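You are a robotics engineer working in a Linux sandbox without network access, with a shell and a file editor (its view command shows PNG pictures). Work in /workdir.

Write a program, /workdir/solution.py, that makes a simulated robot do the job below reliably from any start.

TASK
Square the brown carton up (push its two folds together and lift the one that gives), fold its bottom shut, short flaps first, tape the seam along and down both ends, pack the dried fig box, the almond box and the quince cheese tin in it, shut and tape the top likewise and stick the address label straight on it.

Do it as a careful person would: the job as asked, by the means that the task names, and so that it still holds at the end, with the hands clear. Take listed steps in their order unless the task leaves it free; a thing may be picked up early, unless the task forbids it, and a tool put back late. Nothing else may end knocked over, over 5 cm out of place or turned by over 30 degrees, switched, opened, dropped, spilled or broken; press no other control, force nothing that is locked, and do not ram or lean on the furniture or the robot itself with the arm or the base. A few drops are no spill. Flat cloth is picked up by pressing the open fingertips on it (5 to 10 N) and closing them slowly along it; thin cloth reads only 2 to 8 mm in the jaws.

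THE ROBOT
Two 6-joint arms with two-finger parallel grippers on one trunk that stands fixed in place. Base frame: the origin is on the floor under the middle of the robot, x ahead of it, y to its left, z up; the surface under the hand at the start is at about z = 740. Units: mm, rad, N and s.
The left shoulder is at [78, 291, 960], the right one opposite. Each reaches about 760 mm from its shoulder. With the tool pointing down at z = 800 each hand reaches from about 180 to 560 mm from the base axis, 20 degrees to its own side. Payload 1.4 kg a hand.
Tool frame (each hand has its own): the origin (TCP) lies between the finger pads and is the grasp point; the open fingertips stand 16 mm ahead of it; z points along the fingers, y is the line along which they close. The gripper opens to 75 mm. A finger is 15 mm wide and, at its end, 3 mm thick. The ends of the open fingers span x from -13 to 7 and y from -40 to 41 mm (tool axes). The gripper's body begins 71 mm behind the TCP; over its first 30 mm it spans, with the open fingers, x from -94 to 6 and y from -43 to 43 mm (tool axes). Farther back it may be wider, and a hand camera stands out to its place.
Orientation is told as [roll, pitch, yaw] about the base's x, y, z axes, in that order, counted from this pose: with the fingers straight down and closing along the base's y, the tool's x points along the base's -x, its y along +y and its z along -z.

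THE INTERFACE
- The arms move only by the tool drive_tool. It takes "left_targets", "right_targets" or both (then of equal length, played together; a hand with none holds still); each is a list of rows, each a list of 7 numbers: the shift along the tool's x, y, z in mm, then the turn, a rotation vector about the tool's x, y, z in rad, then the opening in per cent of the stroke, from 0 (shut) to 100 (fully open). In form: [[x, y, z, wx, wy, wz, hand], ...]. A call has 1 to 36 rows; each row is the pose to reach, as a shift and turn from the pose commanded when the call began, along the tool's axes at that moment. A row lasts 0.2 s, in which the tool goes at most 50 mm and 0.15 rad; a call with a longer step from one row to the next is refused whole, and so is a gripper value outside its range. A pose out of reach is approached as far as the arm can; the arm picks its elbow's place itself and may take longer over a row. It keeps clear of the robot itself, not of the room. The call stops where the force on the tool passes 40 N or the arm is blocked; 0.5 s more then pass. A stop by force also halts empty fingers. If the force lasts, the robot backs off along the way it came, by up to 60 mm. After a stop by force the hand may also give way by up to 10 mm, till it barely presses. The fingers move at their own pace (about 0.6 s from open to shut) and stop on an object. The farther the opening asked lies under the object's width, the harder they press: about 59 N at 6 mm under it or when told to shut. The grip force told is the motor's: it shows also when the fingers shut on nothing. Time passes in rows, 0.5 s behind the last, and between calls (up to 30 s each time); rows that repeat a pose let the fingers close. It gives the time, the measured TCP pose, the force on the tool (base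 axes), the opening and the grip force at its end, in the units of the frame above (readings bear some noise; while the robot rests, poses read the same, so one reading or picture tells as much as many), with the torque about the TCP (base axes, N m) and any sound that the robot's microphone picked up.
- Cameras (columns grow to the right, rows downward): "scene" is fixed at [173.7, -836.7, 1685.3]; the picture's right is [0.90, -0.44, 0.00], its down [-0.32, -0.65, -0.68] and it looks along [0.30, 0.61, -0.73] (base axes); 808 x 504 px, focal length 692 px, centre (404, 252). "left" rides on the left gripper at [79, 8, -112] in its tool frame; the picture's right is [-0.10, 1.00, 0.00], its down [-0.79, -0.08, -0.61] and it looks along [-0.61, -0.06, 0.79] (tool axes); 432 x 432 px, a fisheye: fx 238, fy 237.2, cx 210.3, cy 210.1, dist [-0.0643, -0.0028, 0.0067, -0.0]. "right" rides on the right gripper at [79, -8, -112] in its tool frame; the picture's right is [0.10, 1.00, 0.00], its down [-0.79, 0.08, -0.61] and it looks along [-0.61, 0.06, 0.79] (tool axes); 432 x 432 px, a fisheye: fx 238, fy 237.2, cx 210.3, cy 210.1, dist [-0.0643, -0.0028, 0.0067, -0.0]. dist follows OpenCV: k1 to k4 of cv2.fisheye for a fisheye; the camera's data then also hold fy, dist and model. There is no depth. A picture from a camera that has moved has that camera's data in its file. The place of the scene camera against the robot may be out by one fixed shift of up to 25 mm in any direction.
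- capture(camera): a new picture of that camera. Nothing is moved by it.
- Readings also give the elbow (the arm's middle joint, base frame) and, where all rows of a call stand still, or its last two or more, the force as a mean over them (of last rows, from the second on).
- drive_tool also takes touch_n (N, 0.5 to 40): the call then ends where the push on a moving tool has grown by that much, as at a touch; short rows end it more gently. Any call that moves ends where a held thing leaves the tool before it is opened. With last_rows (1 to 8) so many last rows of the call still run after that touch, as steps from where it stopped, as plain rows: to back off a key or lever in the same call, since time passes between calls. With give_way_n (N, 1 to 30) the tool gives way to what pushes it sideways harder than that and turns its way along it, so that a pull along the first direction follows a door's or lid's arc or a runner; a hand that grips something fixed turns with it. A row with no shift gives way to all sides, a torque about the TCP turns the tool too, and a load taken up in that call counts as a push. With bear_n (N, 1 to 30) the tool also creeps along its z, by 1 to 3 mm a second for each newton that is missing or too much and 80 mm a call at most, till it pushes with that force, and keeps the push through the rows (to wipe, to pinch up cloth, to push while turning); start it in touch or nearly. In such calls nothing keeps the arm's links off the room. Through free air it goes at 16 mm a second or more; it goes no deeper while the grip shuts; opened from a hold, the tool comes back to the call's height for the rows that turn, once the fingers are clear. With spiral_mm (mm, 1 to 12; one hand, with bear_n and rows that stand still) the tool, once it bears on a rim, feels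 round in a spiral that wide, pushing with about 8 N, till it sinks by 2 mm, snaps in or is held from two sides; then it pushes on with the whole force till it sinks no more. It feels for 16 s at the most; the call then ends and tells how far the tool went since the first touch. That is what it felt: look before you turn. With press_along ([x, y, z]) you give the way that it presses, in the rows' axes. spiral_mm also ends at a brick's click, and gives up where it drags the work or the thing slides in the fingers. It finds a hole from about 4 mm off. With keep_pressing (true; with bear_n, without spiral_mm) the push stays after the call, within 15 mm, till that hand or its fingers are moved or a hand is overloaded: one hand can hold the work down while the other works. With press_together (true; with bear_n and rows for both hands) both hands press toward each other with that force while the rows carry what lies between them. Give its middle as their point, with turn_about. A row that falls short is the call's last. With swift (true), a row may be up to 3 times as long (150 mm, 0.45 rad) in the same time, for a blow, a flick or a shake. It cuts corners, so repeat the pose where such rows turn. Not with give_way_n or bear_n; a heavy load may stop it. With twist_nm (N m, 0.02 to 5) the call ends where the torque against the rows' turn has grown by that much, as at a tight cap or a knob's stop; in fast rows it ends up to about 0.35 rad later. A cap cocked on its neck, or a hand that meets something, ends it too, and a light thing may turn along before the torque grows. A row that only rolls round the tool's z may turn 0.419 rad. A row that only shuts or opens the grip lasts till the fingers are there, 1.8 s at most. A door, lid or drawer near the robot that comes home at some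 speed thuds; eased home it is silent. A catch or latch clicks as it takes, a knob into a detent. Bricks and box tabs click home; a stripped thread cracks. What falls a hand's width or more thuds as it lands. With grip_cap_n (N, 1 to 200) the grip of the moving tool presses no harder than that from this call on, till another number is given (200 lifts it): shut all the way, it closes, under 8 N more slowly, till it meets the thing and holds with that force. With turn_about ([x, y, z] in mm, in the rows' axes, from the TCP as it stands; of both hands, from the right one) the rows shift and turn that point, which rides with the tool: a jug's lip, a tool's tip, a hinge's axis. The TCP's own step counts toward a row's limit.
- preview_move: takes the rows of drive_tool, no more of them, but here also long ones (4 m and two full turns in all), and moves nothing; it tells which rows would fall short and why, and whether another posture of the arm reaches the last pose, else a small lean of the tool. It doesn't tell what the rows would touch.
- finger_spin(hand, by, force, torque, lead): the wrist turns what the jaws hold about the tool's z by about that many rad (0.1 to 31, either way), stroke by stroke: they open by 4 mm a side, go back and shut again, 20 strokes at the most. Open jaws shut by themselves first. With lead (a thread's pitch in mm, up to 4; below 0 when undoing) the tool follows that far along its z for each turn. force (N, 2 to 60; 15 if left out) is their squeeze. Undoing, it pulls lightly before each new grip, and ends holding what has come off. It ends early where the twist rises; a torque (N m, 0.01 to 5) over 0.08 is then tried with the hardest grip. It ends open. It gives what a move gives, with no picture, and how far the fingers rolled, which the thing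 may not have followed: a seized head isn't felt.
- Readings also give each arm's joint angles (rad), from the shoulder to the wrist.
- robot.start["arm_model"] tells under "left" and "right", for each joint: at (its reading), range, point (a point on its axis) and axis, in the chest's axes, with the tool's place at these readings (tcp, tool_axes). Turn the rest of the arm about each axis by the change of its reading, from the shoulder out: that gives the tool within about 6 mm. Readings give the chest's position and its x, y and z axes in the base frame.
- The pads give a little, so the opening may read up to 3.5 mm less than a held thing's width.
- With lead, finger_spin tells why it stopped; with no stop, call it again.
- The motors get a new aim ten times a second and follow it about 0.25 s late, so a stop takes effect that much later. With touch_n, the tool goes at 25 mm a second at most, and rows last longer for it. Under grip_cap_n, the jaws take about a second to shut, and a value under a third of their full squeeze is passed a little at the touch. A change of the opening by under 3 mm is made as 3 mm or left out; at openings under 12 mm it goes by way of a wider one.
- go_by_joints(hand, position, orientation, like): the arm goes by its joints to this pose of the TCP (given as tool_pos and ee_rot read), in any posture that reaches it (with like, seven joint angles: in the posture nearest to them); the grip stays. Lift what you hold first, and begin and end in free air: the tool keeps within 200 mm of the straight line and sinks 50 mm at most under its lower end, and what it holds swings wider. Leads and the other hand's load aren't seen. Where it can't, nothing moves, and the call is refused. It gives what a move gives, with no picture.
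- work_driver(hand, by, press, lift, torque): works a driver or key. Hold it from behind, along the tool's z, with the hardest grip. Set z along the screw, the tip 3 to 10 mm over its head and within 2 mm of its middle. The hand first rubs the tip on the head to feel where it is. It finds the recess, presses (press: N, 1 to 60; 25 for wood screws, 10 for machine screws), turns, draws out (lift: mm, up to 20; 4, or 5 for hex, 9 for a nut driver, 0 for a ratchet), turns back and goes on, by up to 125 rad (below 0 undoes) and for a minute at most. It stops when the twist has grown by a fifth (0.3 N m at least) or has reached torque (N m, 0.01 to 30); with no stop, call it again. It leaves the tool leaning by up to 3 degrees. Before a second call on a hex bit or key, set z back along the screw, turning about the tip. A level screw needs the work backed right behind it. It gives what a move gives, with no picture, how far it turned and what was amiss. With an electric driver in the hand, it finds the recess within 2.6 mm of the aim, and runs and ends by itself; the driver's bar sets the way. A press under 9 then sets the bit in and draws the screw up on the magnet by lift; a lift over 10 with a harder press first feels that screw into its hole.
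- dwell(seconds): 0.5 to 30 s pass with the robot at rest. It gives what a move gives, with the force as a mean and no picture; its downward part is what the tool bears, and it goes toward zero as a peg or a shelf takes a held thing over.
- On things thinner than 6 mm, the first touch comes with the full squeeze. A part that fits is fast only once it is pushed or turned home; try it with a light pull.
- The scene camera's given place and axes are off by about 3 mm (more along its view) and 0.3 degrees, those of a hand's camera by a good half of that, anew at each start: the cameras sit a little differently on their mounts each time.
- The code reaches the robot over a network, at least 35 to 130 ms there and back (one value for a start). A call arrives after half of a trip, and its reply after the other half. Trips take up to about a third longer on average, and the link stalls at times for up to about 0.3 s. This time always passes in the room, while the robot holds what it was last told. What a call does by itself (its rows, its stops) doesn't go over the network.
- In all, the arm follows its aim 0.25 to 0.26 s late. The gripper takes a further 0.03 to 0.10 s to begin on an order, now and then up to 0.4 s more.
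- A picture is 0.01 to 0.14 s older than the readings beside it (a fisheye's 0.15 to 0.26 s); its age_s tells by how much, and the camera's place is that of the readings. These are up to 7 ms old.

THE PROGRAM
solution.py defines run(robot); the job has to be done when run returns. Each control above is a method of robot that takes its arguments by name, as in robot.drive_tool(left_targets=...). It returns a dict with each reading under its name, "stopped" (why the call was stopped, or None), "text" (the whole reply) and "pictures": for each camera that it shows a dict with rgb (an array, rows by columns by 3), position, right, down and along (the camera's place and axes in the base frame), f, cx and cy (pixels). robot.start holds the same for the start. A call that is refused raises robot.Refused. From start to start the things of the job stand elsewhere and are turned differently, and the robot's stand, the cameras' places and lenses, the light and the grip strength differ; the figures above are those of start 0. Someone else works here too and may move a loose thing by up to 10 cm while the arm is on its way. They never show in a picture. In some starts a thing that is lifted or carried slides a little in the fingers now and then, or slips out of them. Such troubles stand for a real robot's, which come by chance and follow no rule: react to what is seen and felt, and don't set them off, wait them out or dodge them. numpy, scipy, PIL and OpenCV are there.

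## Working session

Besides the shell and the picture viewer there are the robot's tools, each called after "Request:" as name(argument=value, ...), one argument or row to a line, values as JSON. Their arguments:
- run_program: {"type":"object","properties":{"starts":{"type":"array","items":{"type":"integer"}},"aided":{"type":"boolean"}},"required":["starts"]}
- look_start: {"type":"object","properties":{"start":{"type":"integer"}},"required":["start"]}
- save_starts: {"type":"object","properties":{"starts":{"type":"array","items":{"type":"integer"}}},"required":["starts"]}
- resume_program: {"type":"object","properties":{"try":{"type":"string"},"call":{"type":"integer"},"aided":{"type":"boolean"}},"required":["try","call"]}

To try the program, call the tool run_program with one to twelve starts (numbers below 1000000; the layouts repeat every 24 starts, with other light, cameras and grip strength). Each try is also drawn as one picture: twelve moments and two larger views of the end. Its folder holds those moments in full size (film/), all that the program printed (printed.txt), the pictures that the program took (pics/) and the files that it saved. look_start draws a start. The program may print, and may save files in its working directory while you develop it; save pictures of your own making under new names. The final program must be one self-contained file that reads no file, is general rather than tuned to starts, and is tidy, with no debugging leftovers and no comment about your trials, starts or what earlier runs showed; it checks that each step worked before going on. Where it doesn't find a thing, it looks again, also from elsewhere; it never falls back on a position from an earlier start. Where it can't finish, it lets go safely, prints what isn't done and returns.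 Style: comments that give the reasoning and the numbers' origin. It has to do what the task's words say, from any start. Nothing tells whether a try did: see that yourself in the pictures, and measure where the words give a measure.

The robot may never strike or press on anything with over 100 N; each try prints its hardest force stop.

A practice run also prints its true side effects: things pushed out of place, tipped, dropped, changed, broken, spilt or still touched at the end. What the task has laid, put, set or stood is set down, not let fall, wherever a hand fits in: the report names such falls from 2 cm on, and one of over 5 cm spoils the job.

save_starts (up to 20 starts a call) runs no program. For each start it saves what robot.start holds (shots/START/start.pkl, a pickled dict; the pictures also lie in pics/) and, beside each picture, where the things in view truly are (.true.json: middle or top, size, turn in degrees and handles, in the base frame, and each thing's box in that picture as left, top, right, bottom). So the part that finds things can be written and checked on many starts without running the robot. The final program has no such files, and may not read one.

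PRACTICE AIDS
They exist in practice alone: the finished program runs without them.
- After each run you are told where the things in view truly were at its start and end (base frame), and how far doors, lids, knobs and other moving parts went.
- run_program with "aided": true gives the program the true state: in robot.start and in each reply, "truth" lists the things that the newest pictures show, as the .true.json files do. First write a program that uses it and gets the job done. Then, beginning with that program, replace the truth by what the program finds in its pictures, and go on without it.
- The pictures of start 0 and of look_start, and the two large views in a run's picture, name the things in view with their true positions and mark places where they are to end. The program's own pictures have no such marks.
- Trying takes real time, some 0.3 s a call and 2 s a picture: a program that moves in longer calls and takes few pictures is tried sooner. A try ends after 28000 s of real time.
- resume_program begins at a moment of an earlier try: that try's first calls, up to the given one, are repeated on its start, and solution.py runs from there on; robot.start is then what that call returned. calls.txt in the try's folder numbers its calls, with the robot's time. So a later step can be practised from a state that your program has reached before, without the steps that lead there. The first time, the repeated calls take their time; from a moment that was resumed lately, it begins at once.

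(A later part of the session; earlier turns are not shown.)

```bash
cd /workdir && cat src/i_tape.py src/j_turn.py src/k_pack.py src/l_label.py
```

```text
# ---------------------------------------------------------------- the tape gun

# The gun's frame, measured in the pictures: origin in the roll's hub, x to its front, z up as it lies on its side.
ROLLER, ROLLER_RADIUS = vec(107, -61, 0), 12.5
HANDLE_Y, HANDLE_WIDTH = -25.0, 22.0
GUN_HEIGHT = TABLE + 29       # of the hub, lying
GUN_BALLS = np.array([(28 * np.cos(a), 28 * np.sin(a), 0, 30) for a in np.arange(7) * 2 * np.pi / 7]
                     + [(x, HANDLE_Y, 0, 17) for x in (-70, -100, -125, -150, -175)]
                     + [(x, -50, z, 15) for x in (55, 80, 105) for z in (-14, 14)])
# The hand's pose in that frame. The wrist only rolls far enough for taping with its camera toward the gun's front,
# and only reaches the gun where it lies with the camera toward its rear.
CARRY = vec(-95, HANDLE_Y, -6), axes(-Z, -X)
WORK = vec(-80, HANDLE_Y, -6), axes(-Z, X)


def gun_box(pose):
    return Box(pose[0] + pose[1] @ vec(-36.5, -8, 0), pose[1], (310, 130, 58))


def on_gun(pose, grip, above=0.0, gap=None):
    return to(pose[0] + pose[1] @ grip[0] + Z * above, pose[1] @ grip[1], gap)


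def carry_gun(rig, grip):
    arm, inside = rig.arm['right'], lambda p: (p - grip[0]) @ grip[1]
    arm.held = np.c_[inside(GUN_BALLS[:, :3]), GUN_BALLS[:, 3]]
    arm.load, arm.spot, arm.width = (5, inside(vec(0, -15, 0))), inside(ROLLER), HANDLE_WIDTH


def take_gun(rig, pose, grip):
    rig.travel('right', on_gun(pose, grip, 70, 50))
    rig.settle('right')
    rig.move('right', on_gun(pose, grip), speed=12, hold=1)
    rig.move('right', to(gap=0), hold=4)
    carry_gun(rig, grip)
    del rig.things['gun']
    rig.move('right', on_gun(pose, grip, 45), speed=10, hold=1)


def put_gun(rig, pose, grip):
    rig.travel('right', on_gun(pose, grip, 45))
    rig.move('right', on_gun(pose, grip, 2), speed=7)
    rig.arm['right'].empty()
    rig.move('right', to(), hold=1)
    rig.move('right', to(gap=50), hold=2)
    rig.things['gun'] = gun_box(pose)
    rig.move('right', on_gun(pose, grip, 70), speed=20)


def roller_at(c, grip, place, tilt, push=NOTHING):
    """The roller's middle at this place (along, across, above) from the lid's middle; tilt leans the handle ahead."""
    middle, S = seam(c)
    front = -Z * np.cos(tilt) - S[0] * np.sin(tilt)
    G = np.column_stack([front, np.cross(S[1], front), S[1]])
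    return to(middle + place @ S + G @ (grip[0] - ROLLER), G @ grip[1], None, push @ S)


def hold_beside(rig, path):
    """The shut left hand presses on the near long flap, out of the way of the right arm along this path."""
    right = rig.arm['right']
    sweep = Balls(*right.balls(right.joints(np.array([w[0] for w in path]), np.array([w[1] for w in path]))))
    middle, (along, across, _) = seam(rig.carton)

    def way(at, back, aside, roll, height=0.0, down=0.0):
        return tip_at(middle + along * at + across * 52 + Z * height, rot(vec(aside, back, 0)) @ Rz(roll) @ DOWN,
                      TIP_END, 0, -down * Z)

    # The tips grip on the lid at leans of up to 32 degrees.
    options = [(np.hypot(back, aside) / 150 + abs(at) / 600, at, back * DEG, aside * DEG, roll * DEG)
               for at, back, aside, roll in product((-40, -15, 10, 35), (-24, -16, -8, 0), (-20, -10, 0, 10), (-40, 0, 40))]
    share, how = rig.choose('left', options, lambda *o: [way(*o, 25), way(*o, 0, 13)], [sweep], 0, room=35, other=False)
    print('beside', round(share, 2), how[0], np.round(vec(*how[1:]) / DEG))
    rig.arm['left'].spot = TIP_END
    rig.travel('left', way(*how, 25))
    rig.settle('left')
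    rig.move('left', way(*how, 0), speed=6)
    rig.move('left', way(*how, -2, 13), hold=1)
    show(rig, 'left', 'beside')


def lift_left(rig):
    rig.move('left', to(push=NOTHING), to(rig.arm['left'].aim[0] + 35 * Z), speed=10)
    rig.travel('left', to(vec(330, 440, 1280), axes(vec(1, 0.3, -0.3), -Z)))


def lay_tape(rig):
    """Rolls the tape up the right wall, along the seam and down the left wall, and cuts it there."""
    c, end, r, tail, steep = rig.carton, LONG / 2 + BOARD, ROLLER_RADIUS, 55, 86
    middle, S = seam(c)
    trim = np.zeros(3)

    def ways(*stages):
        return [roller_at(c, WORK, vec(t, 0, z) + trim, tilt * DEG, vec(ahead, 0, up)) for t, z, tilt, ahead, up in stages]

    def roll(*stages, free=(1, 1, 1), speed=5, tag=''):
        """Stages are (along, above, tilt in degrees, push along, push up). The soft arm is corrected where it is free."""
        rig.move('right', *ways(*stages), speed=speed, turn=0.06, hold=1)
        place = S @ (rig.point('right', rig.arm['right'].spot) - middle)
        error = place - vec(stages[-1][0], 0, stages[-1][1])
        print(f'{tag:6s} t={rig.reply["time"]:.0f} at {np.round(place,1)} err {np.round(error,1)} feel {np.round(S@rig.feel("right"),1)} trim {np.round(trim)}')
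        trim[:] = np.clip(trim - 0.8 * error * free, -12, 12)
        return place

    wall, top = (0, 1, 1), (1, 1, 0)
    rig.travel('right', *ways((-end - r - 25, -tail, 0, 0, 0)))
    rig.settle('right')
    peek(rig, 'right', 'ready')
    roll((-end - r - 4, -tail, 0, 0, 0), tag='near')
    trim[0] = 0
    roll((-end - r + 2, -tail, 0, 0, 0), (-end - r + 9, -tail, 0, 5.5, 0), free=wall, tag='press')
    roll((-end - r + 9, -30, 0, 5.5, 0.7), free=wall, tag='up')
    roll((-end - r + 8, -12, 0, 4.5, 0.7), free=wall, tag='up')
    ahead = roll((-end - r + 6, -4, 0, 2, 0.7), free=wall, tag='up')[0] + end + r
    for k in range(8):
        place = roll((-end - r + ahead + 4 * k, min(3 + 4 * k, r + 2), 0, 1.8, 0.3), free=(0, 1, 0), tag='edge')
        if place[0] - ahead > -end + 3 or (DRY and k == 4): break
    trim[2] = 0
    peek(rig, 'right', 'edge')
    roll((place[0] + 3, r, 0, 1.3, -2.5), free=top, tag='top')
    for t in (-end + 35, -end + 55, -end + 80):
        roll((t, r, 0, 1, -6), free=top, tag='top')
    lift_left(rig)
    for t, tilt, down in ((0, 18, 6), (35, 38, 5.5), (65, 58, 5), (end - 14, steep, 4.5)):
        roll((t, r, tilt, 1, -down), free=top, tag='top')
    peek(rig, 'scene', 'top')
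    hold_beside(rig, ways((end - 14, r, steep, 0, 0), (end + r + 10, 0, steep, 0, 0), (end + r, -tail, steep, 0, 0),
                          (end + r + 25, -tail, steep, 0, 0)))
    peek(rig, 'scene', 'beside'); keep(rig, 'end', trim)
    height = roll((end - 8, r, steep, 1, -2.5), free=top, tag='top')[2]
    for k in range(8):
        place = roll((end - 2 + 5 * k, height - min(2 * k, 8), steep, 1, -2), free=(0, 1, 0), tag='edge')
        if place[2] < height - 12 or (DRY and k == 4): break
    for z, push in ((-8, 0.5), (-22, 1.5), (-30, 4), (-tail, 4.5)):
        roll((end + r - 3 - push, z, steep, -push, -0.7), free=wall, tag='wall')
    peek(rig, 'scene', 'wall'); peek(rig, 'right', 'wall'); keep(rig, 'down', trim)
    roll((end + r + 12, -tail, steep, 0, 0), free=(0, 0, 0), tag='off')
    lift_left(rig)
    for out, z in ((15, -tail), (50, -10), (60, 40), (60, 70)):
        roll((end + r + out, z, 35, 0, 0), free=(0, 0, 0), speed=12, tag='cut')
        if 'snap' in rig.reply.get('heard', ''):
            break
    look(rig, 'scene', 'cut')


# ---------------------------------------------------------------- turning the carton over

def tumble(rig, spot, ahead, y, yaw, stop=None):
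    """Tips the carton a quarter turn away from the robot, pinched between the fingertips on its short walls.

    spot is the pinched place, as (ahead, up) from the lower far edge. It lies on the line from that edge through the
    centre of gravity, so that the carton hangs by it with this edge down. The edge slides while the carton is raised
    and lowered, and sticks while it goes over the top; the hands roll along with it.
    """
    c, force = rig.carton, 5.5
    forward = level(c.yaw)
    corners = np.vstack([box.corners() for box in c.boxes()])
    centre = c.p + forward * (((corners - c.p) @ forward).max() + spot[0])
    centre[2] = TABLE + spot[1]
    radius, first = norm(spot), np.arctan2(*spot)
    rise, fall = -10 * DEG, 26 * DEG

    def state(angle):
        """The middle between the fingertips and the carton's yaw when the spot has come round to this angle."""
        share = min((angle - first) / (rise - first), 1)
        swing = radius * (np.sin(np.clip(angle, rise, fall)) - np.sin(rise))
        p = centre + (vec(ahead, y, 0) - centre) * share + level(yaw) * swing
        return vec(p[0], p[1], TABLE + radius * np.cos(angle)), c.yaw + (yaw - c.yaw) * share

    def way(hand, how, angle, off=0.0, push=0.0, bear=0.0, place=None):
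        lean, roll = how
        p, turn = place or state(angle)
        out = level(turn + np.pi / 2) * SIDE[hand]
        # The tips only grip on an upright face while the fingers point less than 17 degrees downward.
        R = axes(level(turn) * np.sin(lean) - out * np.cos(lean) - Z * 0.17, -Z) @ Rz(SIDE[hand] * (roll + first - angle))
        return tip_at(p + out * (LONG / 2 + BOARD + 2 + off), R, TIP_END, 0, Z * bear - out * push)

    angles = np.linspace(first, first + SQUARE, 13)
    options = [(lean / 200 + abs(roll - 45) / 400, (lean * DEG, roll * DEG))
               for lean, roll in product(range(0, 46, 5), range(0, 91, 15))]
    how = {}
    for hand in HANDS:
        rig.arm[hand].spot = TIP_END
        plan = lambda o: ([way(hand, o, a, 0, force) for a in angles[::2]] + [way(hand, o, a, 30) for a in angles[::12]])
        share, (how[hand],) = rig.choose(hand, options, plan, list(rig.things.values()), 0, room=15, other=False)
        print('tumble', hand, round(share, 2), np.round(vec(*how[hand]) / DEG))
    both = lambda angles, *a, **k: {h: [way(h, how[h], angle, *a, **k) for angle in angles] for h in HANDS}
    for hand in HANDS:
        rig.travel(hand, way(hand, how[hand], first, 30))
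        rig.settle(hand)
    rig.go(**both([first], 8), speed=10)
    rig.go(**both([first], -2), speed=3)
    rig.go(**both([first], -3, force), hold=1)
    for part, bear in ((angles[1:4], 1.0), (angles[4:7], 0.3), (angles[7:10], 0.0), (angles[10:], 0.5)):
        rig.go(**both(part, -3, force, bear), speed=9, turn=0.07, hold=1)
        show(rig, 'left', 'tumble'); show(rig, 'right'); peek(rig, 'scene', f'{(part[-1] - first) / DEG:.0f}')
    p, _ = state(angles[-1])
    if stop is not None:
        p = vec(*stop, p[2])
    rig.go(**both(angles[-1:], -3, force, place=(p - 3 * Z, yaw)), speed=10, hold=1)
    rig.go(**both(angles[-1:], 0, place=(p, yaw)))
    rig.go(**both(angles[-1:], 30, place=(p, yaw)), speed=8)
    turn = Rz(yaw) @ Ry(SQUARE) @ Rz(-c.yaw)
    rig.carton = c.but(p=p + turn @ (c.p - centre), R=turn @ c.R)


def turn_over(rig):
    tumble(rig, vec(-118, 165), 400, -20, 0)
    look(rig, 'scene', 'lying'); keep(rig, 'lying')
    tumble(rig, vec(-98, 113), 400, -10, 0)
    rig.carton = standing(rig.carton.p[:2], rig.carton.yaw, True)
    look(rig, 'scene', 'over')


# ---------------------------------------------------------------- the goods

GOODS = {'fig': vec(100, 52, 36), 'almond': vec(85, 50, 34), 'tin': vec(52, 52, 44)}
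# Where each is set down: across and along the carton, and the hand's tilt, which keeps it off the far wall. The tin
# stays 50 mm from the end, under the short flap's sweep. The near ones cannot be tilted, for the wrist's motor.
PLACES = {'fig': (37, -18, 20 * DEG), 'almond': (-20, -46, -DEG), 'tin': (-20, 29, -DEG)}
# Hand and camera are 203 mm long and only fit in, with 9 mm to spare, when leaning and this far off the middle.
PITCH, OFF_MIDDLE = 18 * DEG, 31


def grip_on(size, pitch, off, depth=18):
    """The hand's pose in the frame of a box or tin: across its width, the tips `depth` below its top."""
    R = axes(vec(np.sin(pitch), 0, -np.cos(pitch)), X)
    return vec(off, 0, size[2] / 2 - depth) - R @ TIP, R


def carry(rig, hand, size, grip):
    arm, r = rig.arm[hand], size[2] / 2
    inside = [vec(x, y, 0) for x in np.linspace(r - size[0] / 2, size[0] / 2 - r, 4) for y in (r - size[1] / 2, size[1] / 2 - r)]
    arm.held = np.c_[(np.array(inside) - grip[0]) @ grip[1], np.full(8, r + 2)]
    arm.load, arm.width = (1.5, -grip[0] @ grip[1]), size[1]


def pick(rig, hand, name, grip):
    """Lifts one of the goods; the camera may point to either of its ends."""
    box, size = rig.things[name], GOODS[name]

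    def way(turn, height=0.0, gap=None):
        R = box.R @ Rz(turn)
        return to(box.centre + R @ grip[0] + height * Z, R @ grip[1], gap)

    turns = np.arange(0, 360, 15 if name == 'tin' else 180) * DEG
    share, (turn,) = rig.choose(hand, [(0, t) for t in turns], lambda t: [way(t, 65), way(t)], rig.room([name]), OPEN)
    print('pick', name, round(share, 2), round(turn / DEG))
    rig.travel(hand, way(turn, 65, OPEN))
    rig.settle(hand)
    peek(rig, hand, 'over ' + name, True)
    rig.move(hand, way(turn), speed=12, hold=1)
    rig.grip(hand, 0, 30)
    del rig.things[name]
    carry(rig, hand, size, grip)
    rig.move(hand, way(turn, 65), speed=12, hold=1)
    show(rig, hand, 'lifted'); peek(rig, hand, 'held ' + name, True)


def pack(rig, hand, name):
    """Sets one of the goods on the carton's floor."""
    size, (across, along, tilt) = GOODS[name], PLACES[name]
    grip = grip_on(size, PITCH, OFF_MIDDLE + along * SIDE[hand] if name != 'tin' else 0, 15)

    def way(height, gap=None):
        c = rig.carton
        # Above the rim, where the arm is at its longest, the hand leans toward the robot.
        R = c.R @ Ry(-np.interp(height, [45, 130], [tilt, 8 * DEG])) @ Rz(-SIDE[hand] * SQUARE)
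        low = size[1] / 2 * abs(np.sin(tilt)) + size[2] / 2 * np.cos(tilt)
        p = c.place(np.interp(height, [45, 130], [across, 5]), along, 2 * BOARD - LID + low + height)
        return to(p + R @ grip[0], R @ grip[1], gap)

    pick(rig, hand, name, grip)
    rig.travel(hand, way(200))
    rig.settle(hand)
    look(rig, hand, 'over carton')
    rig.move(hand, way(130), way(85), speed=12, hold=1)
    show(rig, hand, 'half'); peek(rig, hand, 'half')
    rig.move(hand, way(45), speed=8, hold=1)
    show(rig, hand, '45')
    rig.settle(hand)
    rig.move(hand, way(4), speed=7, hold=1)
    show(rig, hand, 'down'); peek(rig, hand, 'down'); peek(rig, 'scene', 'down', True)
    rig.arm[hand].empty()
    rig.move(hand, to(gap=size[1] + 7), hold=3)
    rig.move(hand, way(45), way(130), way(175), speed=12)
    T = peek(rig, hand, 'packed')
    for k, t in T.items():
        if name in k: print('   in carton', np.round((vec(*t['centre']) - rig.carton.p) @ rig.carton.R), t['yaw'] - rig.carton.yaw / DEG, t.get('tilt'))
    look(rig, 'scene', 'packed')


# ---------------------------------------------------------------- the label

LABEL = vec(114, 76)
LABEL_HEIGHT = TABLE + 75
LABEL_PINCH = vec(-40, 0, 0)      # in its frame: 17 mm into the 23 mm that stand out over the feeder


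def on_label(pose, dip, swing, camera, back=0.0, above=0.0, gap=None):
    """The fingers lie over and under the label's near end; pose is its middle and the way to its far end."""
    z = Rz(pose[1] + swing) @ vec(np.cos(dip), 0, -np.sin(dip))
    return tip_at(pose[0] + Rz(pose[1]) @ LABEL_PINCH - level(pose[1] + swing) * back + Z * above,
                  axes(z, camera * np.cross(Z, z)), TIP, gap)


def stick_label(rig, pose):
    middle, (along, across, _) = seam(rig.carton)
    goal = middle, heading(-along)
    options = [(abs(dip - 15) / 100 + abs(swing) / 100, dip * DEG, swing * DEG, camera)
               for dip, swing, camera in product(range(5, 41, 5), range(-30, 31, 10), (1, -1))]
    lay = lambda height, *o: on_label(goal, 14 * DEG, *o, np.sqrt(97 ** 2 - min(height, 45) ** 2) - 97, height)
    plan = lambda dip, *o: [on_label(pose, dip, *o, 45), on_label(pose, dip, *o), on_label(pose, dip, *o, 30, 50),
                            lay(70, *o), lay(25, *o)]
    share, (dip, *how) = rig.choose('left', options, plan, rig.room(['feeder']), 30)
    print('label', share, dip / DEG, how)
    rig.arm['left'].spot = TIP
    rig.travel('left', on_label(pose, dip, *how, 45, 0, 30))
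    rig.settle('left')
    labelinfo(rig, 'left', 'before')
    rig.move('left', on_label(pose, dip, *how), speed=8, hold=1)
    labelinfo(rig, 'left', 'at')
    rig.move('left', to(gap=0), hold=4)
    show(rig, 'left', 'pinch'); labelinfo(rig, 'left', 'pinch')
    rig.move('left', on_label(pose, dip, *how, 5, 20), speed=5, hold=1)
    show(rig, 'left', 'peel'); labelinfo(rig, 'left', 'peel')
    rig.move('left', on_label(pose, dip, *how, 30, 50), on_label(pose, dip, *how, 50, 100), speed=8, hold=1)
    show(rig, 'left', 'up'); labelinfo(rig, 'left', 'up'); keep(rig, 'peeled')
    rig.arm['left'].held = np.array([(0, 0, z, 40) for z in (40, 85)])
    rig.travel('left', lay(80, *how))
    rig.settle('left')
    view(rig, 'right', middle + Z * 20, vec(-0.3, -1, 0.8), 260)
    labelinfo(rig, 'right', 'over'); labelinfo(rig, 'left', 'over'); labelinfo(rig, 'scene', 'over'); keep(rig, 'over', how)
    for h in (50, 38, 26, 14):
        rig.move('left', lay(h, *how), speed=6, hold=1)
        show(rig, 'left', 'lay'); labelinfo(rig, 'right', f'lay {h}')
    rig.arm['left'].held = None
    keep(rig, 'laid', how)

    def dab(at, height, gap=None, down=0.0):
        return tip_at(middle + along * at + Z * height, axes(-Z + 0.45 * along, along), TIP, gap, -down * Z)

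    rig.arm['right'].spot = TIP
    print(rig.judge('right', [dab(-35, 30), dab(-35, 0)], [], 45), rig.judge('right', [dab(48, 12), dab(-50, 12)], [], 45, False))
    rig.travel('right', dab(-35, 30, 45))
    rig.settle('right')
    rig.move('right', dab(-35, 0), dab(-35, -2, down=8), speed=6, hold=1)
    show(rig, 'right', 'dab'); labelinfo(rig, 'right', 'dab')
    rig.move('left', to(gap=10), hold=3)
    labelinfo(rig, 'left', 'open')
    rig.move('left', on_label(goal, 14 * DEG, *how, 25, 17), on_label(goal, 14 * DEG, *how, 60, 30), speed=6, hold=1)
    show(rig, 'left', 'out'); labelinfo(rig, 'left', 'out')
    rig.travel('left', HOME['left'])
    at = -35
    for new in (-50, -15, 5, 25, 48):
        rig.move('right', dab(at, 0), dab(at, 12), dab(new, 12), dab(new, 0), dab(new, -2, down=8), speed=6, hold=1)
        at = new
    rig.move('right', dab(at, 0), dab(at, 40), speed=10)
    view(rig, 'right', middle, vec(-0.3, -0.6, 1), 220)
    labelinfo(rig, 'right', 'done'); labelinfo(rig, 'scene', 'done')
```

```bash
cd /workdir && cat dev/dev.py dev/fake.py dev/y8.py dev/y5.py dev/y2.py dev/y1.py
```

```text
# ================= dev only
import pickle, contextlib, time as _time
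CAL6={'left': {'off': [0.003, 0.01336, -0.00106, 0.05125, 0.0129, -0.01617], 'base': [13.87, 1.57, 0.2], 'eye': [-0.78425, 0.1867, -1.87198, -0.00441, -0.00619, 0.00025]}, 'right': {'off': [0.01306, 0.00241, -0.00057, -0.0752, 0.02708, 0.02859], 'base': [-16.36, -1.68, 5.19], 'eye': [-0.72112, 0.49226, 0.93442, -0.00329, -0.0062, 0.00042]}}
KNOWN={'arm_model','stopped','text','time','chest position','chest axes','pictures','truth','taken','stops so far'}
LOG=dict(log=[],pics=[],marks=[])
def things(t):
    if isinstance(t,dict): t=t.get('things',t)
    return {x['name']:x for x in t or []}
OCREASE={'front':55.5,'back':55.5,'left':52.,'right':52.}; OWALLS=('front','left','back','right'); END={'bottom':-1,'top':1}
class OldCarton:
    """Frame: x from the bottom to the top, y along the front wall toward the left wall, z from front to back.

    The origin is where the middle will be once it is square, fixed to the front wall.
    """

    def __init__(self, p, R, skew=np.pi / 2, flaps=None):
        self.p, self.R, self.skew = p, R, skew
        self.flaps = dict(flaps or {(e, w): 0.0 for e in END for w in OWALLS})

    def copy(self, **change):
        twin = OldCarton(self.p, self.R, self.skew, self.flaps)
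        twin.__dict__.update(change)
        return twin

    def place(self, x, y, z):
        return self.p + self.R @ vec(x, y, z)

    def wall(self, name):
        """Middle, direction along it, outward normal and length of a wall, in the base frame."""
        rise = vec(0, -np.cos(self.skew), np.sin(self.skew))
        a, b = vec(0, LONG / 2, -SHORT / 2), vec(0, -LONG / 2, -SHORT / 2)
        start, end = {'front': (b, a), 'left': (a, a + rise * SHORT), 'back': (a + rise * SHORT, b + rise * SHORT),
                      'right': (b + rise * SHORT, b)}[name]
        along = unit(end - start)
        out = np.cross(along, X)
        return self.p + self.R @ ((start + end + out * BOARD) / 2), self.R @ along, self.R @ out, norm(end - start)

    def hinge(self, end, name):
        """Middle of a flap's crease, the flap's direction when open, and the wall's outward normal."""
        middle, _, out, _ = self.wall(name)
        up = self.R[:, 0] * END[end]
        return middle + up * OCREASE[name], up, out

    def on_flap(self, end, name, angle, radius, lift=0.0):
        """A point at this radius from the crease, `lift` off the flap's outer face, with the flap at this angle."""
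        crease, up, out = self.hinge(end, name)
        c, s = np.cos(angle), np.sin(angle)
        return crease + (up * c - out * s) * radius + (out * c + up * s) * (lift + BOARD / 2)

    def panels(self):
        """The twelve boards as boxes: first axis away from the carton's middle, second along the wall."""
        boxes = {}
        for name in OWALLS:
            middle, along, out, length = self.wall(name)
            boxes[name] = Box(middle, np.column_stack([self.R[:, 0], along, out]), (2 * OCREASE[name], length, BOARD))
            for end in END:
                crease, up, _ = self.hinge(end, name)
                c, s = np.cos(self.flaps[end, name]), np.sin(self.flaps[end, name])
                R = np.column_stack([up * c - out * s, along, out * c + up * s])
                boxes[end, name] = Box(crease + R[:, 0] * FLAP / 2, R, (FLAP, length - 6, BOARD))
        return boxes

    def boxes(self):
        return list(self.panels().values())

def old_carton(T):
    c=OldCarton(np.zeros(3),np.eye(3)); c.known=set()
    for w in ('right','left','back'):
        t=T.get(f'brown carton {w} wall')
        if t: c.skew=(180-t['now'] if w=='back' else t['now'])*DEG
    A=[];B=[]
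    for e in END:
        for w in OWALLS:
            t=T.get(f'brown carton {w} {e} flap')
            if t:
                c.known.add((e,w)); c.flaps[e,w]=t['now']*DEG; A+=[c.hinge(e,w)[0],c.panels()[e,w].centre]; B+=[t['pivot'],t['centre']]
    for w in OWALLS[1:]:
        t=T.get(f'brown carton {w} wall')
        if t: A.append(c.wall(w)[0]); B.append(t['centre'])
    if len(A)<4: return None
    A=np.array(A);B=np.array(B,float); r,_=Rotation.align_vectors(B-B.mean(0),A-A.mean(0)); c.R=r.as_matrix(); c.p=B.mean(0)-c.R@A.mean(0)
    return c
def true_carton(T,like=None):
    "new-frame carton; labelled as near to `like` as can be"
    o=old_carton(T or {})
    if o is None: return None
    L=like.R if like else (np.eye(3) if abs(o.R[2,0])>.7 else Ry(-np.pi/2))
    Rs=[np.column_stack([np.cross(o.R[:,1]*sy,o.R[:,0]*sz),o.R[:,1]*sy,o.R[:,0]*sz]) for sy in(1,-1) for sz in(1,-1)]
    R=max(Rs,key=lambda R:np.trace(L.T@R)); f,b=o.wall('front')[0],o.wall('back')[0]; d=R.T@(b-f); d*=np.sign(d[0])
    c=Carton((f+b)/2,R,np.arctan2(d[0]-BOARD,-d[1]),like.flaps if like else None); c.known=set()
    for w in WALLS:
        ow=min(OWALLS,key=lambda k:norm(o.wall(k)[0]-c.wall(w)[0]))
        for e in (UP,LOW):
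            oe='top' if (o.R[:,0]@R[:,2])*e>0 else 'bottom'
            if (oe,ow) in o.known: c.flaps[e,w]=o.flaps[oe,ow]; c.known.add((e,w))
    known=c.known; del c.known; true_carton.known=known
    return c
def tell(c,known=None):
    if c is None: return '-'
    f=lambda e:' '.join(f"{w[0]}{c.flaps[e,w]/DEG:.0f}" if known is None or (e,w) in known else w[0]+'?' for w in WALLS)
    tilt=np.arccos(np.clip(c.R[2,2],-1,1))/DEG
    return f"c={np.round(c.p).astype(int)} yaw {c.yaw/DEG:.1f} skew {c.skew/DEG:.0f}"+(f" tilt {tilt:.0f} z{np.round(c.R[:,2],2)}" if tilt>1.5 else '')+f" UP {f(UP)} LOW {f(LOW)}"
def brief(t,like=None):
    c=true_carton(things(t),like); return tell(c,true_carton.known if c else None)
class Spy:
    """wraps the robot: logs every call"""
    def __init__(s,robot): s.robot=robot; s.start=robot.start; s.Refused=robot.Refused; s.n=0; s.truth=robot.start.get('truth')
    def __getattr__(s,name):
        def call(**kw):
            r=getattr(s.robot,name)(**kw); s.n+=1
            LOG['log'].append(dict(name=name,n=s.n,r={k:v for k,v in r.items() if k not in('pictures','truth')},kw={k:v for k,v in kw.items() if 'targets' not in k}))
            for k in r:
                if (k not in KNOWN and not k.startswith(('left','right','stopped'))) or 'short' in k or 'out of reach' in k: print(f'   >> #{s.n} t={r.get("time",0):.0f}',k,':',str(r[k])[:200])
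            if r.get('stopped'): print(f'   STOP #{s.n}',r['stopped'][:70 if 'as was asked' in r['stopped'] else 260])
            if name=='capture': s.truth=r.get('truth')
            return r
        return call
def show(g,h,tag=''):
    p,R=g.at(h); a=g.arm[h]; c,Q=a.aim; s=a.spot
    print(f"{tag:8s} t={g.reply['time']:.0f} {h[0]} spot {np.round(p+R@s)} err {np.round(p+R@s-c-Q@s,1)} {np.round(rotvec(R@Q.T)/DEG,1)} F {np.round(g.reply.get(h+'_mean force',g.reply[h+'_wrist_force']),1)} w {g.opening(h)}")
def peek(g,cam,tag='',quiet=False):
    r=g.robot.capture(camera=cam); p=dict(r['pictures'][cam],cam=cam,tag=tag,truth=r.get('truth'),at={h:g.at(h) for h in HANDS},q={h:g.posture(h) for h in HANDS},n=g.robot.n,prior=g.carton and dict(g.carton.__dict__),gap={h:g.opening(h) for h in HANDS})
    if cam!='scene':
        p0,Q0=g.read(cam); q,R=g.at(cam); e=g.arm[cam].eye; q=q+R@e[:3]; Q=R@rot(e[3:])@Q0.T
        p.update(position=Q@(p['position']-p0)+q,right=Q@p['right'],down=Q@p['down'],along=Q@p['along'])
    LOG['pics'].append(p)
    if not quiet: print(f"   [{len(LOG['pics'])-1} {tag}]",brief(p['truth'],g.carton))
    return things(p['truth'])
def mark(g,name,extra=None):
    st=pickle.dumps(dict(arm={h:g.arm[h].__dict__ for h in HANDS},extra=extra)); LOG['marks'].append((name,g.robot.n,st)); print(f'== mark {name} call {g.robot.n} t={g.reply["time"]:.0f}')
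def run(robot):
    np.set_printoptions(suppress=True,precision=2,linewidth=200)
    spy=Spy(robot); spy.n=N0
    with open('log.txt','w') as f, contextlib.redirect_stdout(f):
        try: exp(spy,pickle.loads(ST) if ST else None)
        except Exception:
            import traceback; traceback.print_exc(file=f)
        finally: pickle.dump(LOG,open('log.pkl','wb'))
def keep(g,name,more=None): mark(g,name,dict(c=g.carton.__dict__,things={k:b.__dict__ for k,b in g.things.items()},more=more))
def restore(robot,st):
    g=Rig(robot); g.things={'fig':Box((418,396,758),Rz(10*DEG),(100,52,36)),'almond':Box((417,288,757),Rz(-80*DEG),(85,50,34)),'tin':Box((385,-385,762),np.eye(3),(52,52,44)),'feeder':Box((610,200,779),np.eye(3),(145,120,78)),'gun':Box((514,-466,769),Rz(10*DEG),(310,130,58)),'leaflet':Box((950,-50,870),np.eye(3),(260,440,265))}
    if st:
        for h in HANDS: g.arm[h].__dict__.update(st['arm'][h])
        e=st['extra']; g.more=e.get('more')
        if 'things' in e:
            g.carton=Carton(**e['c'])
            for k,v in e['things'].items(): g.things[k]=Box(v['centre'],v['R'],v['half']*2)
            for k in set(g.things)-set(e['things']): del g.things[k]
    else:
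        for h in HANDS:
            a=g.arm[h]; a.offset,a.shift,a.eye=(np.array(CAL6[h][k]) for k in('off','base','eye')); a.aim=g.at(h)
    return g
DRY=False
def look(g,cam='scene',tag=''):
    T=peek(g,cam,tag); c=true_carton(T,g.carton) if T else None
    g.carton=c or g.carton; return g.carton
HOME={'left':to(vec(300,300,985),DOWN),'right':to(vec(320,-330,985),DOWN)}
def labelinfo(g,cam,tag):
    T=peek(g,cam,tag,True); t=T.get('address label')
    print(f'   [{len(LOG["pics"])-1} {tag}]',t and {k:v for k,v in t.items() if k not in('name','box')})
def gun_truth(T):
    t=T['red tape gun']; R=Rz(t['yaw']*DEG); return vec(*t['centre'])+R@vec(36.5,8,0),R
def inhand(g,grip):
    T=peek(g,'right','held',True); t=T.get('red tape gun')
    if not t: return 0
    P,R=g.at('right'); c=(vec(*t['centre'])-P)@R-(vec(-36.5,-8,0)-grip[0])@grip[1]; h=(vec(*t['handles'][0])-P)@R-(vec(-130,-25,0)-grip[0])@grip[1]
    print('in hand: centre',np.round(c),'handle',np.round(h),t.get('tilt')); return abs(c[2])
# offline stand-in for the robot: follows commands exactly; reports arm-arm and reach problems
import sys,pickle,numpy as np
src=open('/workdir/solution.py').read(); ns={}; exec(src,ns); globals().update(ns)
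class Fake:
    Refused=RuntimeError
    def __init__(s):
        s.start=pickle.load(open('/workdir/shots/6/start.pkl','rb')); s.r={k:v for k,v in s.start.items()}
        if ns['ST']:
            st=pickle.loads(ns['ST'])
            for h in HANDS: s.put(h,*st['arm'][h]['sent'])
            s.start=dict(s.r)
    def put(s,h,p,R): s.r[h+'_tool_pos']=list(p); s.r[h+'_ee_rot']=list(Rotation.from_matrix(R@DOWN).as_euler('xyz'))
    def drive_tool(s,**kw):
        for h in HANDS:
            t=kw.get(h+'_targets')
            if t is None: continue
            t=np.array(t); d=np.diff(np.vstack([np.zeros(7),t]),axis=0)
            if np.linalg.norm(d[:,:3],axis=1).max()>50 or np.linalg.norm(d[:,3:6],axis=1).max()>.15: print('TOO LONG ROW',h,np.linalg.norm(d[:,:3],axis=1).max(),np.linalg.norm(d[:,3:6],axis=1).max())
            e=s.r[h+'_ee_rot']; R=Rz(e[2])@Ry(e[1])@Rx(e[0])@DOWN; s.put(h,s.r[h+'_tool_pos']+R@t[-1,:3],R@rot(t[-1,3:6])); n=len(t); s.r[h+'_grip_width']=t[-1,6]*.75
        s.r['time']+=n*.2+.6; s.r['stopped']=None; return dict(s.r)
    def go_by_joints(s,**k): return dict(s.r)
    def dwell(s,seconds): s.r['time']+=seconds; return dict(s.r)
    def capture(s,camera): return dict(s.r,truth=None)
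play=ns['Rig'].play
def checked(g,rows,**kw):
    q={h:g.arm[h].joints(np.array([r[0] for r in rows[h]]),np.array([r[1] for r in rows[h]])) if h in rows else g.arm[h].joints(*g.arm[h].aim) for h in HANDS}
    b={h:g.arm[h].balls(q[h],rows[h][-1][2] if h in rows else None) for h in HANDS}; ap=apart(b['left'],b['right'])
    m={h[0]:round(g.arm[h].reach(np.array([r[0] for r in rows[h]]),np.array([r[1] for r in rows[h]])),2) for h in rows}
    ob={h[0]:round(clear_of(b[h],list(g.things.values()))) for h in rows}
    if ap<30 or min(m.values())<.12 or min(ob.values())<10: print(f'   !! t={g.reply["time"]:.0f} apart {ap:.0f} reach {m} obst {ob}',file=sys.stdout)
    return play(g,rows,**kw)
ns['Rig'].play=checked; ns['DRY']=True
np.set_printoptions(suppress=True,precision=2,linewidth=200)
ns['peek']=lambda *a,**k:{}; ns['show']=lambda *a,**k:None
spy=ns['Spy'](Fake()); ns['exp'](spy,pickle.loads(ns['ST']) if ns['ST'] else None)
def exp(robot,st):
    g=restore(robot,st); g.travel('right',HOME['right']); g.travel('left',HOME['left'])
    view(g,'left',vec(545,200,815),vec(-1,0,.15),170); peek(g,'left','label low',True)
    view(g,'left',vec(570,200,815),vec(-.3,1,.4),190); peek(g,'left','label side',True)
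    shift_open(g,vec(425,20),-15*DEG); g.travel('right',HOME['right'])
    pack(g,'left','fig'); keep(g,'fig'); pack(g,'left','almond'); keep(g,'almond')
    shift_open(g,vec(450,-110),7*DEG); g.travel('left',HOME['left'])
    pack(g,'right','tin'); keep(g,'packed'); g.travel('right',HOME['right'])
    for h,w in (('right','right'),('left','left')):
        crease(g,h,w,90*DEG); overbend(g,h,w,22,20); g.travel(h,HOME[h])
    keep(g,'shorts')
    fold_long(g,'far'); g.travel('left',HOME['left'])
    crease(g,'right','near',90*DEG); g.travel('right',HOME['right']); keep(g,'longs')
    hold_shut(g); keep(g,'shut')
    pose2=(vec(467,-431,769)+Rz(61*DEG)@vec(36.5,8,0),Rz(61*DEG)); take_gun(g,pose2,WORK); keep(g,'gun')
    lay_tape(g); put_gun(g,pose2,WORK); keep(g,'taped',pose2)
def gun_truth(T):
    t=T['red tape gun']; R=Rz(t['yaw']*DEG); return vec(*t['centre'])+R@vec(36.5,8,0),R
def inhand(g,grip):
    T=peek(g,'right','held',True); t=T.get('red tape gun')
    if not t: return 0
    P,R=g.at('right'); c=(vec(*t['centre'])-P)@R-(vec(-36.5,-8,0)-grip[0])@grip[1]; h=(vec(*t['handles'][0])-P)@R-(vec(-130,-25,0)-grip[0])@grip[1]
    print('in hand: centre',np.round(c),'handle',np.round(h),t.get('tilt')); return abs(c[2])
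def exp(robot,st):
    g=restore(robot,st)
    g.travel('left',HOME['left']); g.travel('right',HOME['right'])
    shift_open(g,vec(442,-88),8*DEG); g.travel('right',HOME['right'])
    fold_long(g,'far'); g.travel('left',HOME['left'])
    crease(g,'right','near',90*DEG); g.travel('right',HOME['right']); keep(g,'longs')
    hold_shut(g); keep(g,'shut')
    pose=(vec(514,-466,769)+Rz(10*DEG)@vec(36.5,8,0),Rz(10*DEG)); take_gun(g,pose,CARRY); inhand(g,CARRY)
    R=Rz(62*DEG); pose2=(vec(450,-510,769)-R@vec(-105,-25,0),R); put_gun(g,pose2,CARRY)
    for k in range(3):
        T=peek(g,'right','put',True)
        if 'red tape gun' in T: print(pose2[0]); pose2=gun_truth(T); print(pose2[0],heading(pose2[1][:,0])/DEG)
        take_gun(g,pose2,WORK)
        if inhand(g,WORK)<10: break
        put_gun(g,pose2,WORK)
    keep(g,'gun',pose2)
    lay_tape(g); inhand(g,WORK); put_gun(g,pose2,WORK); keep(g,'taped',pose2)
    mid,S=seam(g.carton)
    view(g,'left',mid+S[0]*108-Z*20,S[0]+.6*Z,250); look(g,'left','left end')
    view(g,'left',mid,S[1]*.5+Z,280); look(g,'left','top')
    g.travel('left',HOME['left'])
    view(g,'right',mid-S[0]*108-Z*20,-S[0]+.6*Z,250); peek(g,'right','right end')
def exp(robot,st):
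    g=restore(robot,st); g.carton=standing((430,0),-8*DEG,False)
    leave_flap(g,'right'); look(g,'right','left it')
    for h,w,last,dw in (('right','right',13,0),('left','left',24,20)):
        crease(g,h,w,90*DEG); overbend(g,h,w,last,dw); g.travel(h,HOME[h])
    g.wait(15); look(g,'scene','later')
    keep(g,'shorts')
    shift_open(g,vec(425,-50),10*DEG)
    g.travel('left',HOME['left'])
    h=fold_long(g,'far'); g.travel(h,HOME[h])
    crease(g,'right','near',91*DEG); g.travel('right',HOME['right'])
    keep(g,'longs')
    hold_shut(g); keep(g,'shut')
HOME={'left':to(vec(300,300,1000),DOWN),'right':to(vec(300,-330,1000),DOWN)}
def exp(robot,st):
    g=restore(robot,st); g.carton=standing((430,0),-8*DEG,False)
    leave_flap(g,'right'); look(g,'right','left it')
    for h,w in (('right','right'),('left','left')):
        crease(g,h,w,85*DEG); overbend(g,h,w); g.travel(h,HOME[h])
    keep(g,'shorts')
    shift_open(g,vec(425,-50),10*DEG)
    g.travel('left',HOME['left'])
    crease(g,'right','far',91*DEG); crease(g,'right','near',91*DEG); g.travel('right',HOME['right']); keep(g,'longs')
    hold_shut(g); keep(g,'shut')
```

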